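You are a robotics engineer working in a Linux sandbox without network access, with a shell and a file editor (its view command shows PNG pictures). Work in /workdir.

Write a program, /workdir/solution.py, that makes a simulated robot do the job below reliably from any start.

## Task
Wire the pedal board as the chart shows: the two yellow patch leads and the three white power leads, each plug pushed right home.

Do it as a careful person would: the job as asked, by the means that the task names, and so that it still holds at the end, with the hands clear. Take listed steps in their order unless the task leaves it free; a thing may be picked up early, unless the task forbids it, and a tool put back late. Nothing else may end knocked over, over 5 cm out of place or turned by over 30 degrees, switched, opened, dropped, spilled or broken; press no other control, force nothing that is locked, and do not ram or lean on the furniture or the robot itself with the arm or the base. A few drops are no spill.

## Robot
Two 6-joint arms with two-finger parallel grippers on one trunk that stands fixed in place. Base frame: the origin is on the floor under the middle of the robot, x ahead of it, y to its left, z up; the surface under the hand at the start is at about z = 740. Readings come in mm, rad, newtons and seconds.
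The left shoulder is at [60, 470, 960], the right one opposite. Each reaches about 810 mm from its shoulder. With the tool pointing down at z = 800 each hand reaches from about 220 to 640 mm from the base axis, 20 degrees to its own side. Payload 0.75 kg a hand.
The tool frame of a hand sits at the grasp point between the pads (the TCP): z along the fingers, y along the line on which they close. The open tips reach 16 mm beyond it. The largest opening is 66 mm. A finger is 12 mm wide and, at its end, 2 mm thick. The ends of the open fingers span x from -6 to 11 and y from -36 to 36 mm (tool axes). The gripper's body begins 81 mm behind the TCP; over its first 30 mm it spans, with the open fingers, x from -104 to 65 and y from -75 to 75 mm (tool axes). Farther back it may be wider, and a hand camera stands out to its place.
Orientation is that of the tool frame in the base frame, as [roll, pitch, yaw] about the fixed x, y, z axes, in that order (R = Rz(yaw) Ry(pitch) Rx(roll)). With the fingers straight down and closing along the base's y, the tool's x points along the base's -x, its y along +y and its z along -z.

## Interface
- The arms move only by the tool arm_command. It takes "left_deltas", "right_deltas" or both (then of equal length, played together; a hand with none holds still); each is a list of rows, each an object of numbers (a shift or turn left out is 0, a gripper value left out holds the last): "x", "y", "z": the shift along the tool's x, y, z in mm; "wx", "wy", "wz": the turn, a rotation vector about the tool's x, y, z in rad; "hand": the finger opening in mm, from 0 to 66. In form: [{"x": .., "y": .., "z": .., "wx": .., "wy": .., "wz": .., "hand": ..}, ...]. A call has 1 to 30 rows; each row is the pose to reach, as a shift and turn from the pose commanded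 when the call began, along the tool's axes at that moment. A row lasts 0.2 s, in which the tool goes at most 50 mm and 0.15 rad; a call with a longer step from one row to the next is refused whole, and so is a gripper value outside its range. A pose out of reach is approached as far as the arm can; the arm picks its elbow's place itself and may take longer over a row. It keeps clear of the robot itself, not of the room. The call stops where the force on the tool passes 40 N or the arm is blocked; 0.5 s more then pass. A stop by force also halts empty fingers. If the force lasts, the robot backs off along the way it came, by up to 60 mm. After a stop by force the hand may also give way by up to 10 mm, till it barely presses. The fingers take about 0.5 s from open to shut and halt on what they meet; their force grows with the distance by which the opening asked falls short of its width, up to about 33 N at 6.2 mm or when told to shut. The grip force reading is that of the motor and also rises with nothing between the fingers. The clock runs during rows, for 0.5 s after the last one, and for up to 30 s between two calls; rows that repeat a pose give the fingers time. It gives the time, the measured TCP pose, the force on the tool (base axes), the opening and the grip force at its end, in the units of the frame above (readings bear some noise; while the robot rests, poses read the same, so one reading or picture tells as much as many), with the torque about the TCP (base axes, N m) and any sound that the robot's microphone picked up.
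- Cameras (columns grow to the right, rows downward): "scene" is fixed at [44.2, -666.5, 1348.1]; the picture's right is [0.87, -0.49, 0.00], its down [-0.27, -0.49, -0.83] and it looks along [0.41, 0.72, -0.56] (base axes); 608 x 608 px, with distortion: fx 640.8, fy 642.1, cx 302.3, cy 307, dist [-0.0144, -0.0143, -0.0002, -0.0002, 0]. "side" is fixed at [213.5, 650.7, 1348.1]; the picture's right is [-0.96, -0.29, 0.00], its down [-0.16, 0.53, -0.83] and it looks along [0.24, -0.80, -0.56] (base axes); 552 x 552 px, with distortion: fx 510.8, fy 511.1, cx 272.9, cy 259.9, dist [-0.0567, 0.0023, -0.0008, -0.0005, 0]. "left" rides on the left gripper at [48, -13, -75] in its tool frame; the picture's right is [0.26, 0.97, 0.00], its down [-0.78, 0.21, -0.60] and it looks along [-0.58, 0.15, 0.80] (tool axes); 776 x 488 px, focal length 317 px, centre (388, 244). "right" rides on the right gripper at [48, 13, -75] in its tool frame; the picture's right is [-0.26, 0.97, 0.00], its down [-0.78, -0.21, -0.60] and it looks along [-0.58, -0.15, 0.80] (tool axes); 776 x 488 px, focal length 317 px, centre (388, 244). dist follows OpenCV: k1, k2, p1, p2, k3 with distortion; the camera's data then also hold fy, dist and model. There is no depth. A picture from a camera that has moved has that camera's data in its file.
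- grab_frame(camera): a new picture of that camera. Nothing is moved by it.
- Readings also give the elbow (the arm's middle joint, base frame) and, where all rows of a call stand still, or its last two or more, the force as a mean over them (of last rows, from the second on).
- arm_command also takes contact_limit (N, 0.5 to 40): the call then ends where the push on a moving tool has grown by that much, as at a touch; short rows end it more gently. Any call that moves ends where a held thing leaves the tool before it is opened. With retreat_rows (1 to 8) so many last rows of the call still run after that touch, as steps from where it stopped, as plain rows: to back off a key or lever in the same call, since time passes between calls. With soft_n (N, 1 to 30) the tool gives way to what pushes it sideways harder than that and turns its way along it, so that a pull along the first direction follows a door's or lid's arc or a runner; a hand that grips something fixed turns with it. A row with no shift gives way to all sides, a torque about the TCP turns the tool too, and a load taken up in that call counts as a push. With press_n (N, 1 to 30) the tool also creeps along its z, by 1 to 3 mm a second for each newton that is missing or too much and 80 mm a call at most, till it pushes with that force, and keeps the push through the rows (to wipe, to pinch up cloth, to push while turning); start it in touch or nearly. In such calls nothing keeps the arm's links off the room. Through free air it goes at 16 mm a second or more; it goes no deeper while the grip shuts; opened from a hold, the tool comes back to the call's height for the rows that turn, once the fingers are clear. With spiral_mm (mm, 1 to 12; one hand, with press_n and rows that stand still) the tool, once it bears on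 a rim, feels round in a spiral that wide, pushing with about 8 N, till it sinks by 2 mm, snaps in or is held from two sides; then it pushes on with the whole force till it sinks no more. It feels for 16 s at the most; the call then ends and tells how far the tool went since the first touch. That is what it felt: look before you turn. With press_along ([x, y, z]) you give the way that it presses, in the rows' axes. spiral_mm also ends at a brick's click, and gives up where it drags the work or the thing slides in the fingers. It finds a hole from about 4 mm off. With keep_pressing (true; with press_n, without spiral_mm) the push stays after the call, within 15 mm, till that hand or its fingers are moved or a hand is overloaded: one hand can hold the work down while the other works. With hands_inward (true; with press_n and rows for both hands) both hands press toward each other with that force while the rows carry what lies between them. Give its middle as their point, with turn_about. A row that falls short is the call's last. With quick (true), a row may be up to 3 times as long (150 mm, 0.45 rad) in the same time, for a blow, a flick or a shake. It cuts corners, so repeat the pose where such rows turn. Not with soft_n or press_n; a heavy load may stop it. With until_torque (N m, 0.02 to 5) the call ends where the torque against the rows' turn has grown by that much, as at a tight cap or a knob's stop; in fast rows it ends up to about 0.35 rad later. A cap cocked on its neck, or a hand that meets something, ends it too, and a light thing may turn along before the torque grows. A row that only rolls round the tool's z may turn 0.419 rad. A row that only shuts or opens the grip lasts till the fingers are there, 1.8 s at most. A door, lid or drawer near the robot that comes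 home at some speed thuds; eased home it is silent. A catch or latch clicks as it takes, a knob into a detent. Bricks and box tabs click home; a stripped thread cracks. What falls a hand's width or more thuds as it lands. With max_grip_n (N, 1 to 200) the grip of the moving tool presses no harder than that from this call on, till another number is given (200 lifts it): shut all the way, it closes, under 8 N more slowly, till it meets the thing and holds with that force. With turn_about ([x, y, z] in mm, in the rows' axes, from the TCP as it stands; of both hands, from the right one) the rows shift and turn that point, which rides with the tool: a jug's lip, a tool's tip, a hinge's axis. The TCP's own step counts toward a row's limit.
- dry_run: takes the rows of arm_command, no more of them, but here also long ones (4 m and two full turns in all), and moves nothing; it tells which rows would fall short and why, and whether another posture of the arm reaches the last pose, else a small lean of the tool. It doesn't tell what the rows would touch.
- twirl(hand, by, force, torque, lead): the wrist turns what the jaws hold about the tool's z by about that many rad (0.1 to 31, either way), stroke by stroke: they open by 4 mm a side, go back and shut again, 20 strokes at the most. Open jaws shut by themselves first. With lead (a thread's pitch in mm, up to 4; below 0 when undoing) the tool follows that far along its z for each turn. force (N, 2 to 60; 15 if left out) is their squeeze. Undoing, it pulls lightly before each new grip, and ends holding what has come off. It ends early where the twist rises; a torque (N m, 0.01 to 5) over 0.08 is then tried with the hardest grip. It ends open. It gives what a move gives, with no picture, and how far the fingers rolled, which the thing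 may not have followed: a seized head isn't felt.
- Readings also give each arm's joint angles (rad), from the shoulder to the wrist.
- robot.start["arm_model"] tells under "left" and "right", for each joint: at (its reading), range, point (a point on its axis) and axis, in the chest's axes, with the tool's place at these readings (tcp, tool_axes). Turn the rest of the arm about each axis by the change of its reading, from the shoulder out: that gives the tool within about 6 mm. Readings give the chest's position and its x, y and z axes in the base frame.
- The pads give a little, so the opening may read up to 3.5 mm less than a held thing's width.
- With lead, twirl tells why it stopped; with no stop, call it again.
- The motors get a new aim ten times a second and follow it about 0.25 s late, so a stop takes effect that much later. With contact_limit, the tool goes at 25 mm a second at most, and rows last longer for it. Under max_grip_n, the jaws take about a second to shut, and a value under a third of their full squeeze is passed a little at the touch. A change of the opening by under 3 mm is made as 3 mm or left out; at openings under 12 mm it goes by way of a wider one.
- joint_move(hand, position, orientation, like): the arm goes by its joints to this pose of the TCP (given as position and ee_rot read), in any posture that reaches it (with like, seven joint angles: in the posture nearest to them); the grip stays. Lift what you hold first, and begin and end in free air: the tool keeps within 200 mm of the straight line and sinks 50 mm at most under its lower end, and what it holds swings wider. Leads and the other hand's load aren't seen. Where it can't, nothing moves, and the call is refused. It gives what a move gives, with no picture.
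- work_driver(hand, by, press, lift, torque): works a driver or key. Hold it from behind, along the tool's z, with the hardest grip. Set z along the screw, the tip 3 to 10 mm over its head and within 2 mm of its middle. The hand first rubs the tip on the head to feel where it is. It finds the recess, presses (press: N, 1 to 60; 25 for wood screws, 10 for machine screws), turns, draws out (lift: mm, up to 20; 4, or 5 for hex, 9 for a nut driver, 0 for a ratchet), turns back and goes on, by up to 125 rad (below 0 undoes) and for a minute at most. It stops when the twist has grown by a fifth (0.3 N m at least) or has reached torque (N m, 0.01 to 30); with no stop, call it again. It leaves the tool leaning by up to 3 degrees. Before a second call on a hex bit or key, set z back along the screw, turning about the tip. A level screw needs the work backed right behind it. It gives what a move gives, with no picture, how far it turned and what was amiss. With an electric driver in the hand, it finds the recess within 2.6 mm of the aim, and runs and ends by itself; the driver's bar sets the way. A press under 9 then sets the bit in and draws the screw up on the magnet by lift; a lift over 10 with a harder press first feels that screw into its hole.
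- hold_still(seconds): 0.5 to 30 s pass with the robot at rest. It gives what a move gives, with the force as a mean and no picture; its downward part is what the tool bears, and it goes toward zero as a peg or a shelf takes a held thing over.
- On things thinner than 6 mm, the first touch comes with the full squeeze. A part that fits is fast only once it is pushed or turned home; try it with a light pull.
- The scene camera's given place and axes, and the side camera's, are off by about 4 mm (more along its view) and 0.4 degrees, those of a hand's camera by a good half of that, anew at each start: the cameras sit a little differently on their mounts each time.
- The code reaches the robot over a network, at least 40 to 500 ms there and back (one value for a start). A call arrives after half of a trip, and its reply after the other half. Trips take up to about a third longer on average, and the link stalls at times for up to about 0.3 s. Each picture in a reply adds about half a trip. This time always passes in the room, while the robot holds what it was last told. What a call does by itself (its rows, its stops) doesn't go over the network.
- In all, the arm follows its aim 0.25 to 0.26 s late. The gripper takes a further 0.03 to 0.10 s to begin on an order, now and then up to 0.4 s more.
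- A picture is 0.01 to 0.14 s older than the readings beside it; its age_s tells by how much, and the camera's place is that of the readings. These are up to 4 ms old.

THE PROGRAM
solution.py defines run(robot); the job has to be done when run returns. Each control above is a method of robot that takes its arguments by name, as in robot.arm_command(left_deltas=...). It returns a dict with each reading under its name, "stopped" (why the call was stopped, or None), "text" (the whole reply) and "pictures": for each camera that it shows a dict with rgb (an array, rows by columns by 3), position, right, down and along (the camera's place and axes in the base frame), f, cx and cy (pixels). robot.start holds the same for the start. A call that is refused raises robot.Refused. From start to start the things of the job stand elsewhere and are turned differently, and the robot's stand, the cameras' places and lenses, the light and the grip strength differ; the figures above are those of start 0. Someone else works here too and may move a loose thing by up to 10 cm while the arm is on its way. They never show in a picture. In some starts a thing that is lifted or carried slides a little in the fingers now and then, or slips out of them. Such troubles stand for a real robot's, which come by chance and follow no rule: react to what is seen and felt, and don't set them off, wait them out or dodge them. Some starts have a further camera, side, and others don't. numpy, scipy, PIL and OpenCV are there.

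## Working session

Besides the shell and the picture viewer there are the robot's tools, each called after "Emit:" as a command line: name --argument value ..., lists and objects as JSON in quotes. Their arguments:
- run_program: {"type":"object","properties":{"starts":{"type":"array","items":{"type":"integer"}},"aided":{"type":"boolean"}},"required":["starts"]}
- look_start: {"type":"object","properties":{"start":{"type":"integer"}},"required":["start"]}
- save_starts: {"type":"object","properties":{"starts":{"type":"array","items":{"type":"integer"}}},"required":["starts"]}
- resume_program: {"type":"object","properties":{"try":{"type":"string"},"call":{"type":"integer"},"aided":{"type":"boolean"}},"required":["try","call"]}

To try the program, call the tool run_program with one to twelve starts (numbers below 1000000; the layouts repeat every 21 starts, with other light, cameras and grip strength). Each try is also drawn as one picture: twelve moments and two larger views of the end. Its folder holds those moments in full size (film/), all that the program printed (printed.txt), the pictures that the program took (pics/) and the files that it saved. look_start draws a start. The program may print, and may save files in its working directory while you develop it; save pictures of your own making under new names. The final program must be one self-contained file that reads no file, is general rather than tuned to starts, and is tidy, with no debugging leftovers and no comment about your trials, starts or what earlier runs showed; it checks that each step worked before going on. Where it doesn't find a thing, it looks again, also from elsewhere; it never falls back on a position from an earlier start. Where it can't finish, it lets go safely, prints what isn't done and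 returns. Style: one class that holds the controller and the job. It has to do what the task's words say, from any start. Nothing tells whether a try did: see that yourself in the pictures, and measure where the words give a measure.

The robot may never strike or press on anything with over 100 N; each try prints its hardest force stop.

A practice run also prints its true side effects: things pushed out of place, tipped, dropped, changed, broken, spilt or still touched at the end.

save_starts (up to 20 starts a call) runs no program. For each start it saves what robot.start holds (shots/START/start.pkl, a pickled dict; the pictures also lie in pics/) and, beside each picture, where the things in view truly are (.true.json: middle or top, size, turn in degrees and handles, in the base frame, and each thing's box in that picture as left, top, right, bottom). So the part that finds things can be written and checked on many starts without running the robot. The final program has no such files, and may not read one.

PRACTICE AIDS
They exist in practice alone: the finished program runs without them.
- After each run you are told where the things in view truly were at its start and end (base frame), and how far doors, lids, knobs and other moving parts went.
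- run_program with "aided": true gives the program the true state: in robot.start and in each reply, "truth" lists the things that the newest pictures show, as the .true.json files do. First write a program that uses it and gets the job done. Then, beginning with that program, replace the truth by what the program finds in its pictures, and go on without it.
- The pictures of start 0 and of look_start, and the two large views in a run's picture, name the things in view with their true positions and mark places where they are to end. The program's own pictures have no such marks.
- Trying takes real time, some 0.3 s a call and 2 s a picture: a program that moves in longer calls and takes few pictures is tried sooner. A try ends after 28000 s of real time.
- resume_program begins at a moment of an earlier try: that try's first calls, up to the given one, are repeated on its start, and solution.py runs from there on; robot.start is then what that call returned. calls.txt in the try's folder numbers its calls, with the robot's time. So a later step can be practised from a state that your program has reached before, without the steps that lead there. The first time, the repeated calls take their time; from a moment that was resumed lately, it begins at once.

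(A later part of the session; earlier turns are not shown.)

```bash
cd /workdir; cp job.py old/job_v16.py; wc -l job.py; grep -n "    def " job.py
```

```text
1383 job.py
97:    def __init__(self, robot):
121:    def note(self, reading):
133:    def read_pose(self, hand):
138:    def given_pose(picture):
142:    def chain(self, hand, q):
153:    def inverse(self, hand, pose, q):
164:    def posture(self, hand, pose):
177:    def board(self, state=None):
181:    def tool(self, hand, state=None):
187:    def mount(self, hand, state=None):
190:    def camera(self, hand, state=None):
194:    def posed(place, tilt):
200:    def play(self, hand, poses, opening=None):
224:    def guess_command(self, hand):
230:    def anchor(self, hand):
242:    def age(self, hand, travel):
252:    def go(self, hand, *goals, opening=None, stride=25., insist=False):
281:    def settle(self, hand, goal, tolerance, tries):
294:    def grip(self, hand, opening, rows=2):
300:    def project(camera, points, lens=np.array([317.2, 387.5, 243.5])):
305:    def refine(misses, prior, cov, guess, free, sigma, gate):
324:    def draw_word(text, width, height, stroke):
339:    def draw_socket(jack, on_colour):
349:    def draw_landmarks(self):
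363:    def rectify(image, camera, middle, right, down, size, scale, lens=np.array([317.2, 387.5, 243.5])):
371:    def peak(before, at, after):
374:    def match_landmarks(self, grey, camera, reach):
395:    def track(self, hand, rgb, reaches, guess):
406:    def draw_box(self, name, scale):
419:    def search_board(self, hand, rgb):
439:    def doubt_board(self, shift):
442:    def find_board(self, hand, rgb):
457:    def look(self, hand, expected=0):
473:    def find_edges(self, image, points, normals, reach, floor):
483:    def fit_outline(self, outline, image, floor, prior, cov, free, reaches, sigma):
495:    def fit_fingers(self, hand, rgb):
504:        def outline(x):
518:    def plug_colour(rgb, kind):
524:    def plug_outline(self, camera, kind, front, axis, grown=0.):
549:    def heading(yaw, pitch=0.):
552:    def fit_plug(self, camera, image, kind, guess, spread, reaches):
556:        def outline(x):
564:    def find_plugs(self, camera, image, kind):
566:        def mean(points):
570:        def on_axis(front, axis, first, last):
600:    def see_seated(self, camera, image, plug):
610:    def distinct(self, plugs):
617:    def plug_middle(self, pose):
621:    def plug_frame(pose):
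626:    def strain(self, hand, pose):
637:    def reachable(self, hand, pose):
647:    def grasp_pose(self, kind, pose, tilt, up=0., roll=0., ahead=0., skew=0.):
655:    def opening(kind, skew):
658:    def cramped(self, pose, opening):
666:    def grasp_costs(self, kind, pose, ahead=0., skew=0.):
673:    def cheapest(costs):
680:    def seat_costs(self, hand, kind, socket, tilt):
687:    def socket_costs(self, kind, socket):
691:    def loose(self, kind=None):
694:    def pair(self, kind, found):
696:        def mismatch(a, b):
709:    def assign(self, kind, leads):
714:        def effort(lead, pair):
727:    def course(self, kind, first, last):
740:    def crowding(self, points, pose):
747:    def home(plug):
751:    def trailed(plug, pose, other):
760:    def hindrance(self, plug, pose, other, courses):
773:    def forecast(self, poses):
803:    def next_move(self):
823:    def staging(self, plug, grasps, sockets):
843:    def in_the_way(kind, points, along, aside=0., margin=0.):
848:    def over_pin(kind, points, along=0., aside=0., margin=0.):
853:    def overhung(self, plug, aside):
858:    def way_out(self, plug, points):
884:    def park(self, hand, aside=400, height=980):
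889:    def travel(self, hand, goal, level, opening=None, stride=40.):
897:    def backed_out(self, hand, level):
907:    def sweep(self, hand, goal, level, opening=None, stride=45.):
920:    def press(self, hand, mouth, force, lead=0.):
940:    def prepare(self):
953:    def overlook(self, x, y):
965:    def survey(self, x, y, kinds):
970:    def clutter(self, plug):
1001:    def bridged(points):
1011:    def find_leads(self):
1023:    def locate(self):
1025:        def weakness(old, new):
1032:        def cost(old, new):
1059:    def doubt_seats(self):
1063:    def inspect(self):
1075:    def held(self, hand):
1078:    def check_grip(self, hand, kind, spare=0.):
1082:    def see_hold(self, hand, kind, rgb):
1096:    def pinch(self, hand, plug, tilt, roll=0., ahead=0., skew=0., leeway=7.):
1100:        def over(tilt, up, back=0.):
1124:    def pick(self, hand, plug, tilt, roll=0., skew=0.):
1135:    def slide_out(self, plug, points):
1148:    def draw_back(self, hand, way, up=0.):
1152:    def withdraw(self, hand):
1156:    def lay(self, hand, plug, pose):
1166:    def release(self, hand):
1173:    def push(self, hand, plug, force):
1200:    def make_fast(self, hand, plug):
1215:    def tip_at(self, hand, x, y=0., z=0.):
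1220:    def approach(self, hand, plug):
1230:    def insert(self, hand, plug):
1244:    def best_roll(self, hand, plug, tilt):
1247:    def leave_seated(self, hand, plug, firm):
1252:    def stir(self, plug, target):
1261:    def wire(self, plug, stage):
1289:    def reseat(self, plug):
1311:    def lose(plug, place):
1316:    def put_down(self, hand):
1328:    def recover(self):
1339:    def undone(self):
1343:    def advance(self):
1363:    def attempt(self, step, *arguments):
1371:    def run(self):
```

```bash
cd /workdir; sed -n 1,420p job.py
```

```text
"""Wires the pedal board: finds the leads with the hand cameras and pushes every plug home."""
from itertools import permutations, product
from types import SimpleNamespace

import cv2
import numpy as np
from numpy.linalg import inv, norm
from scipy.optimize import linear_sum_assignment
from scipy.spatial.distance import cdist
from scipy.spatial.transform import Rotation

HANDS = ('left', 'right')
SIDE = {'left': 1, 'right': -1}
JOINTS = [0, 1, 3, 4, 5, 6]
EX, EY, EZ = np.eye(3)
STIFFNESS = np.array([65, 400, 330, 100, 150, 30.])  # N m a rad
UPPER_ARM, FOREARM, WRIST, CRANK = 305.9, 300., 200., .1974

# Board frame: origin in the middle of the row of sockets, x into the board, y left, z up (mm).
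TOP, TABLE = 24.6, -46.0
AHEAD = np.array([530., 40, 786])  # the board's place is estimated as an offset from this point of the base frame
BOXES = {'FUZZ': (195, 38.5, (200, 45, 40), ('IN', '9 V', 'OUT')),
         'POWER': (65, 58, (50, 50, 52), ('9 V', '12 V', '18 V')),
         'CHORUS': (-65, 65, (60, 150, 70), ('IN', '18 V', 'OUT')),
         'DELAY': (-195, 51, (45, 90, 185), ('IN', '12 V', 'OUT'))}
LABELS = {'IN': (11.5, 1.23, .1), '9 V': (18.3, 1.23, -.2), 'OUT': (26.1, 1.045, .4),
          '12 V': (25.3, 1.045, .2), '18 V': (25.3, 1.045, .2)}
SCALE = 3.0
GRIPPER = np.array([[x, y * side, z, 1] for x, y, z in ((-104, 75, -81), (65, 75, -81), (65, 75, -111), (22, 45, -40),
                                                        (-20, 45, -40), (0, 15, 16)) for side in (-1, 1)])
VIEWS = [(-145, 200), (-145, 70), (-145, -70), (-145, -200), (-100, -270), (-90, -135), (-90, 0), (-90, 135),
         (-100, 270), (-210, 160), (-210, 0), (-210, -160)]
TILTS = np.radians([0, 10, 20, 30, 40, 50])
CARRYING = [.2, .1, 0, 0, 0, .2]
ROLLS = np.radians([0, -10, 10, -20, 20, -30, 30])
AIMS = [(0, 0), (0, 0), (0, 2), (0, -2), (2, 0), (-2, 0), (2, 2), (-2, -2), (-2, 2), (2, -2)]
WIRING = {'yellow': [('FUZZ OUT', 'CHORUS IN'), ('CHORUS OUT', 'DELAY IN')],
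          'white': [('FUZZ 9 V', 'POWER 9 V'), ('POWER 12 V', 'DELAY 12 V'), ('POWER 18 V', 'CHORUS 18 V')]}
SOCKETS = {f'{name} {label}': box[0] + 40. - 40 * k for name, box in BOXES.items() for k, label in enumerate(box[3])}

# Plug frame: origin in the middle of the body's front face, x toward the tip.
BODY = {'white': 25.9, 'yellow': 26.3}
ROUNDING = {'white': (.7, .4), 'yellow': (1., .5)}
RADIUS = {'white': 5.5, 'yellow': 7.0}
TIP = {'white': 9.0, 'yellow': 30.0}
CABLE = {'white': 335., 'yellow': 310.}
SLEEVE_END = 41.
SITES = {0: 0, 10: 2.5, -10: 2.5, -19: 5, -38: 2000}  # places along a plug to pinch it at, and their cost
SKEWS = np.radians([0, -25, 25, -45, 45])  # turns of the fingers against a plug that is awkward to get at
RELAY, SHIFT, CRAMPED = 4., .3, 3000.
STEPS, STOPS, PATIENCE = 55, 7, 6
STILL, LOST = 3., 80.
SEEN = .5
FLUSH = {'white': .2, 'yellow': .6}
PROBE = {'white': 16, 'yellow': 13}

# Layout of the estimated state: board pose, then for each arm the lasting and the passing
# errors of its joint readings and the error of its camera mount.
BOARD = np.arange(4)
LASTING = {'left': np.arange(4, 10), 'right': np.arange(22, 28)}
PASSING = {h: i + 6 for h, i in LASTING.items()}
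MOUNT = {h: i + 12 for h, i in LASTING.items()}


def frame(turn=np.eye(3), place=(0, 0, 0)):
    pose = np.eye(4)
    pose[:3, :3], pose[:3, 3] = turn, place
    return pose


def rot(vector):
    return cv2.Rodrigues(np.asarray(vector, float))[0]


def twist(start, end):
    """Shift and rotation vector from one pose to another, in the axes that both are given in."""
    return np.r_[end[:3, 3] - start[:3, 3], Rotation.from_matrix(end[:3, :3] @ start[:3, :3].T).as_rotvec()]


def moved(pose, step):
    return frame(rot(step[3:]) @ pose[:3, :3], pose[:3, 3] + step[:3])


def unit(vectors):
    return vectors / (norm(vectors, axis=-1, keepdims=True) + 1e-9)


def shifted(pose, x=0., y=0., z=0.):
    return frame(pose[:3, :3], pose[:3, 3] + [x, y, z])


class Setback(Exception):
    """A step did not work; it may be tried again."""


class PedalBoardWirer:
    def __init__(self, robot):
        self.robot = robot
        self.chest = frame(place=robot.start['chest position'])
        self.landmarks = self.draw_landmarks()
        self.state = np.zeros(40)
        spread = np.r_[300, 300, 5, .3, np.tile(np.r_[[.02] * 3, [.04] * 3, [.001] * 6, [2] * 3, [.005] * 3], 2)]
        self.cov = np.diag(spread ** 2)
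        self.plugs, self.arms, self.snapped, self.stops = [], {}, False, 0
        for hand in HANDS:
            model = {k: np.array(v, float) for k, v in robot.start['arm_model'][hand].items()}
            self.arms[hand] = arm = SimpleNamespace(
                axes=unit(model['axis'][JOINTS]), points=model['point'][JOINTS], zero=model['at'][JOINTS],
                limits=model['range'][JOINTS].T,
                tool=frame(Rotation.from_matrix(model['tool_axes'].T).as_matrix(), model['tcp']),
                plug=None, hold=None, source=None, tilt=0., roll=0.,
                matches=0, sighted=False, fixed=False, anchored=False, caught=False,
                lag=np.array([[-2.5, -31, -14.5, -4.5, -1.5, -5], [1.5, -5, -3.5, 1.5, 3.5, 2.5]]) / 1000)
        self.note(robot.start)
        for hand, arm in self.arms.items():
            arm.command, arm.aim = self.read_pose(hand), arm.q
            arm.mount = inv(arm.command) @ self.given_pose(robot.start['pictures'][hand])

    # ---------------------------------------------------------------- kinematics

    def note(self, reading):
        """Keep a reply; the finely read position sharpens the coarsely read joint angles."""
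        self.reading = reading
        self.snapped |= 'snap' in str(reading.get('heard'))
        if 'pop' in str(reading.get('heard')):
            self.doubt_seats()
        for hand, arm in self.arms.items():
            q = np.array(reading[hand + '_joint angles'])[JOINTS]
            pose, jac = self.chain(hand, q)
            arm.q = q + jac[:3].T @ np.linalg.solve(jac[:3] @ jac[:3].T + 4e3 * np.eye(3),
                                                    reading[hand + '_position'] - pose[:3, 3])

    def read_pose(self, hand):
        turn = Rotation.from_euler('xyz', self.reading[hand + '_ee_rot']).as_matrix()
        return frame(turn, self.reading[hand + '_position'])

    @staticmethod
    def given_pose(picture):
        axes = np.array([picture['right'], picture['down'], picture['along']]).T
        return frame(Rotation.from_matrix(axes).as_matrix(), picture['position'])

    def chain(self, hand, q):
        """Tool pose and Jacobian in the base frame."""
        arm, pose, axes, points = self.arms[hand], self.chest, [], []
        for axis, point, angle in zip(arm.axes, arm.points, q - arm.zero):
            axes.append(pose[:3, :3] @ axis)
            points.append(pose[:3, :3] @ point + pose[:3, 3])
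            turn = rot(axis * angle)
            pose = pose @ frame(turn, point - turn @ point)
        pose = pose @ arm.tool
        return pose, np.c_[np.cross(axes, pose[:3, 3] - np.array(points)), axes].T

    def inverse(self, hand, pose, q):
        weight = np.r_[1, 1, 1, 200, 200, 200]
        for _ in range(30):
            here, jac = self.chain(hand, q)
            miss, jac = twist(here, pose) * weight, jac * weight[:, None]
            if norm(miss) < .03:
                break
            step = np.linalg.solve(jac.T @ jac + 30 * np.eye(6), jac.T @ miss)
            q = np.clip(q + step / max(1, abs(step).max() / .4), *self.arms[hand].limits)
        return q, norm(miss)

    def posture(self, hand, pose):
        """Joint angles, elbow up, for this pose of the board frame; the arm is stretched if it is too far off."""
        pose, side = self.board() @ pose, SIDE[hand]
        reach = pose[:3, 3] - WRIST * pose[:3, 2] - self.chest[:3, 3] - self.arms[hand].points[1]
        swing, slope = np.arctan2(reach[1], reach[0]), np.arccos(reach[2] / norm(reach))
        far = min(norm(reach), UPPER_ARM + FOREARM - 1)
        upper = slope - np.arccos((UPPER_ARM ** 2 + far ** 2 - FOREARM ** 2) / (2 * UPPER_ARM * far)) - CRANK
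        fore = slope + np.arccos((FOREARM ** 2 + far ** 2 - UPPER_ARM ** 2) / (2 * FOREARM * far))
        wrist = (rot(swing * EZ) @ rot(fore * EY)).T @ pose[:3, :3]
        roll, spin = np.arctan2(wrist[1, 2], wrist[0, 2]), np.arctan2(wrist[2, 1], -wrist[2, 0])
        spin += 2 * np.pi * round((swing - np.arctan2(-pose[0, 1], pose[1, 1]) - roll - spin) / (2 * np.pi))
        return np.array([-side * swing, upper, fore - upper, -side * roll, np.arccos(wrist[2, 2]), -side * spin])

    def board(self, state=None):
        state = self.state if state is None else state
        return frame(rot(state[3] * EZ), AHEAD + state[:3])

    def tool(self, hand, state=None):
        """Best estimate of the true tool pose in the board frame."""
        state = self.state if state is None else state
        q = self.arms[hand].q + state[LASTING[hand]] + state[PASSING[hand]]
        return inv(self.board(state)) @ self.chain(hand, q)[0]

    def mount(self, hand, state=None):
        return moved(self.arms[hand].mount, (self.state if state is None else state)[MOUNT[hand]])

    def camera(self, hand, state=None):
        return self.tool(hand, state) @ self.mount(hand, state)

    @staticmethod
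    def posed(place, tilt):
        """Tool pose with the fingers leaning forward by tilt from straight down (rad)."""
        return frame(rot(-tilt * EY) @ np.diag([-1., 1, -1]), place)

    # ---------------------------------------------------------------- motion

    def play(self, hand, poses, opening=None):
        """Command these poses of the base frame in turn; False if the robot stopped short."""
        arm, path = self.arms[hand], []
        for last, pose in zip([arm.command] + poses, poses):
            step = twist(last, pose)
            count = int(max(norm(step[:3]) / 48, norm(step[3:]) / .14)) + 1
            path += [moved(last, step * (k + 1) / count) for k in range(count)]
        for first in range(0, len(path), 30):
            rows = []
            for pose in path[first:first + 30]:
                step = twist(np.eye(4), inv(arm.command) @ pose)
                rows.append(dict(zip(('x', 'y', 'z', 'wx', 'wy', 'wz'), map(float, step))))
                if opening is not None:
                    rows[-1]['hand'] = float(opening)
            before = arm.q
            self.note(self.robot.arm_command(**{hand + '_deltas': rows}))
            self.age(hand, abs(arm.q - before))
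            arm.command = pose
            self.stops += any(word in str(self.reading['stopped']) for word in ('force', 'blocked'))
            if self.reading['stopped'] or 'out of reach' in self.reading['text']:
                self.guess_command(hand)
                return False
        return True

    def guess_command(self, hand):
        """After a stop the commanded pose is unknown; take it to be where the arm rests."""
        arm = self.arms[hand]
        arm.aim, arm.anchored = arm.q + arm.lag.mean(0), False
        arm.command = self.chain(hand, arm.aim)[0]

    def anchor(self, hand):
        """Command an absolute pose, so that the relative commands start from a known one; else withdraw the arm."""
        arm = self.arms[hand]
        goal = shifted(self.read_pose(hand), z=15)
        try:
            self.note(self.robot.joint_move(hand=hand, position=list(map(float, goal[:3, 3])),
                                            orientation=list(self.reading[hand + '_ee_rot']),
                                            like=list(self.reading[hand + '_joint angles'])))
        except self.robot.Refused:
            return self.park(hand)
        arm.command, arm.aim, arm.anchored = goal, self.inverse(hand, goal, arm.q)[0], True

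    def age(self, hand, travel):
        """Widen the estimate after a move."""
        lasting, passing = LASTING[hand], PASSING[hand]
        keep = np.exp(-travel / .05) * .9
        self.state[passing] *= keep
        self.cov[passing] *= keep[:, None]
        self.cov[:, passing] *= keep
        self.cov[passing, passing] += .0007 ** 2 * (1 - keep ** 2)
        self.cov[lasting, lasting] += .002 ** 2 * travel

    def go(self, hand, *goals, opening=None, stride=25., insist=False):
        """Move the true tool in straight lines through these poses of the board frame."""
        arm = self.arms[hand]
        if not arm.anchored:
            self.guess_command(hand)
        error = self.state[LASTING[hand]] + self.state[PASSING[hand]]
        q = held = start = arm.q
        here, poses, aim, way = self.tool(hand), [], arm.aim, np.zeros(6)
        for goal in goals:
            step = twist(here, goal)
            count = int(max(norm(step[:3]) / stride, norm(step[3:]) / min(.1, stride / 200))) + 1
            for k in range(1, count + 1):
                q = self.inverse(hand, self.board() @ moved(here, step * k / count), q + error)[0] - error
                due = abs(q - held) > .0012
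                way = np.where(due, np.sign(q - held), way)
                held = np.where(due, q, held)
                aim = np.where(way != 0, q + np.where(way > 0, arm.lag[1], arm.lag[0]), aim)
                poses.append(self.chain(hand, aim)[0])
            here = goal
        arm.aim = aim
        played = self.play(hand, poses + poses[-1:], opening)
        arm.caught = not played or norm(twist(self.tool(hand), here)[:3]) > 25
        if arm.caught:
            raise Setback(self.reading['stopped'] or 'the arm did not get there')
        lag = self.inverse(hand, arm.command, arm.q)[0] - arm.q
        for j in np.flatnonzero((insist | (abs(arm.q - start) > .004)) & (way != 0) & arm.anchored):
            side = int(way[j] > 0)
            arm.lag[side, j] += .4 * np.clip(lag[j] - arm.lag[side, j], -.008, .008)

    def settle(self, hand, goal, tolerance, tries):
        """Go to the goal until the tool is within this tolerance ahead, aside and up; gives the miss."""
        arm, way = self.arms[hand], rot(np.arctan2(-goal[0, 1], goal[1, 1]) * EZ)
        lag = arm.lag.copy()
        for _ in range(tries):
            self.go(hand, goal, stride=6, insist=True)
            miss = (self.tool(hand) - goal)[:3, 3] @ way
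            if (abs(miss) < tolerance).all():
                break
        if miss[2] > 2.5:
            arm.lag = lag
        return miss

    def grip(self, hand, opening, rows=2):
        return self.play(hand, [self.arms[hand].command] * rows, opening)

    # ---------------------------------------------------------------- estimation

    @staticmethod
    def project(camera, points, lens=np.array([317.2, 387.5, 243.5])):
        seen = (points - camera[:3, 3]) @ camera[:3, :3]
        return lens[0] * seen[..., :2] / np.maximum(seen[..., 2:], 1) + lens[1:]

    @staticmethod
    def refine(misses, prior, cov, guess, free, sigma, gate):
        """Robust iterated Kalman update; misses(x) has a row (px) for each measured point."""
        x, info = guess.copy(), inv(cov)
        for k in range(9):
            miss = misses(x)
            if k % 3 == 0:
                jac = np.zeros(miss.shape + x.shape)
                for i in free:
                    jac[..., i] = (misses(x + 1e-5 * np.eye(len(x))[i]) - miss) / 1e-5
            weight = 1 / (sigma * (1 + (norm(miss, axis=1) / max(.8, gate * .6 ** k)) ** 2)) ** 2
            weighted = (jac * weight[:, None, None]).reshape(-1, len(x)).T
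            normal = weighted @ jac.reshape(-1, len(x)) + info
            x = x - np.linalg.solve(normal, weighted @ miss.ravel() + info @ (x - prior))
        cov = inv(normal)
        return x, (cov + cov.T) / 2, norm(misses(x), axis=1)

    # ---------------------------------------------------------------- seeing the board

    @staticmethod
    def draw_word(text, width, height, stroke):
        parts = []
        for letter in text:
            glyph = np.zeros((120, 140), np.uint8)
            cv2.putText(glyph, letter, (15, 100), cv2.FONT_HERSHEY_SIMPLEX, 3.2, 255, stroke, cv2.LINE_AA)
            if letter == '1':
                cv2.line(glyph, (33, 98), (68, 98), 255, stroke - 2)
            x, y, w, h = cv2.boundingRect(glyph)
            parts.append(cv2.resize(glyph[y:y + h, x:x + w], (w, 80)) if w else np.zeros((80, 20), np.uint8))
            parts.append(np.zeros((80, 9), np.uint8))
        size = round(width * SCALE), round(height * SCALE)
        word = cv2.resize(np.hstack(parts[:-1]), size, interpolation=cv2.INTER_AREA)
        return np.pad(word, int(2 * SCALE)).astype(np.float32)

    @staticmethod
    def draw_socket(jack, on_colour):
        size = int(19 * SCALE)
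        y, x = (np.mgrid[:size * 4, :size * 4] + .5) / 4 / SCALE - size / SCALE / 2
        r = np.hypot(x, y)
        if jack:
            face = (np.maximum(abs(y), abs(y) / 2 + abs(x) * .866) < 6.85) * (r > 3.7) - .1 * (r < 3.7)
        else:
            face = (abs(r - 3.65) < .35) - .1 * on_colour * (r < 6.2)
        return cv2.resize(face.astype(np.float32) * 255, (size, size), interpolation=cv2.INTER_AREA)

    def draw_landmarks(self):
        """The print on the boxes as (middle, direction of the print's down, picture)."""
        marks = []
        for name, (middle, width, _, labels) in BOXES.items():
            marks.append((np.array([36.3, middle - .3, TOP]), -EX, self.draw_word(name, width, 20.8, 25)))
            for k, label in enumerate(labels):
                y, (width, grown, shift) = middle + 40 - 40 * k, LABELS[label]
                on_top = self.draw_word(label, width * grown, 8.7 * grown + .4, 12)
                marks += [(np.array([10.7, y - shift, TOP]), -EX, on_top),
                          (np.array([0, y - shift, 15.8]), -EZ, self.draw_word(label, width, 8.7, 12)),
                          (y * EY, -EZ, self.draw_socket('V' not in label, name != 'POWER'))]
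        return marks

    @staticmethod
    def rectify(image, camera, middle, right, down, size, scale, lens=np.array([317.2, 387.5, 243.5])):
        """Square-on view of a patch of a plane, at scale px a mm."""
        matrix = np.array([[lens[0], 0, lens[1]], [0, lens[0], lens[2]], [0, 0, 1]])
        corner = middle - (right * (size[0] - 1) + down * (size[1] - 1)) / 2 / scale
        warp = matrix @ camera[:3, :3].T @ np.c_[right / scale, down / scale, corner - camera[:3, 3]]
        return cv2.warpPerspective(image, warp, size, flags=cv2.INTER_LINEAR | cv2.WARP_INVERSE_MAP)

    @staticmethod
    def peak(before, at, after):
        return np.clip((before - after) / 2 / np.minimum(before - 2 * at + after, -1e-9), -1, 1)

    def match_landmarks(self, grey, camera, reach):
        """Rows of x, y, z, column, row for the landmarks found within reach (mm) of their expected place."""
        found, pad = [], int(reach * SCALE)
        for middle, down, template in self.landmarks:
            h, w = template.shape
            half = np.array([[1, 1], [1, -1], [-1, 1], [-1, -1]]) * [w / SCALE / 2 - 1, h / SCALE / 2 - 1]
            corners = self.project(camera, middle + half @ np.array([EY, down]))
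            sight = camera[:3, 3] - middle
            facing = np.cross(EY, down) @ unit(sight)
            if facing < .2 or (corners < 0).any() or (corners >= grey.shape[::-1]).any():
                continue
            patch = self.rectify(grey, camera, middle, -EY, down, (w + 2 * pad, h + 2 * pad), SCALE)
            blur = .7 * norm(sight) / 317.2 * SCALE
            soft = cv2.GaussianBlur(template, (0, 0), blur, sigmaY=blur / max(facing, .3))
            score = cv2.matchTemplate(patch, soft, cv2.TM_CCOEFF_NORMED)
            _, best, _, (x, y) = cv2.minMaxLoc(score)
            if best > .6 and 0 < x < 2 * pad and 0 < y < 2 * pad and patch[y:y + h, x:x + w].std() > 3:
                dx, dy = x + self.peak(*score[y, x - 1:x + 2]) - pad, y + self.peak(*score[y - 1:y + 2, x]) - pad
                found.append(np.r_[middle, self.project(camera, middle + (dy * down - dx * EY) / SCALE)])
        return np.array(found)

    def track(self, hand, rgb, reaches, guess):
        """Fit the state to the print on the boxes; gives the number of good matches, state and covariance."""
        grey, free = rgb.min(2).astype(np.float32), np.r_[BOARD, LASTING[hand], PASSING[hand], MOUNT[hand]]
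        for reach in reaches:
            found = self.match_landmarks(grey, self.camera(hand, guess), reach)
            if len(found) < 2:
                return 0, self.state, self.cov
            guess, cov, miss = self.refine(lambda x: self.project(self.camera(hand, x), found[:, :3]) - found[:, 3:],
                                           self.state, self.cov, guess, free, .35, 3 * reach)
        return int((miss < 1).sum()), guess, cov

    def draw_box(self, name, scale):
        middle, _, colour, _ = BOXES[name]
        top = np.full((int(62 * SCALE), int(130 * SCALE), 3), 45, np.float32)
        top[:, int(7 * SCALE):int(123 * SCALE)] = colour
        for place, _, word in self.landmarks:
            if place[2] == TOP and abs(place[1] - middle) < 60:
                h, w = word.shape
                row, column = int((62 - place[0]) * SCALE - h / 2), int((middle - place[1] + 65) * SCALE - w / 2)
                patch = top[row:row + h, column:column + w]
                patch += (235 - patch) * word[..., None] / 255
        small = cv2.resize(top, None, fx=scale / SCALE, fy=scale / SCALE, interpolation=cv2.INTER_AREA)
        return cv2.GaussianBlur(small, (0, 0), 1)

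    def search_board(self, hand, rgb):
        """Look for the tops of the boxes anywhere on the table and track the likeliest places."""
```

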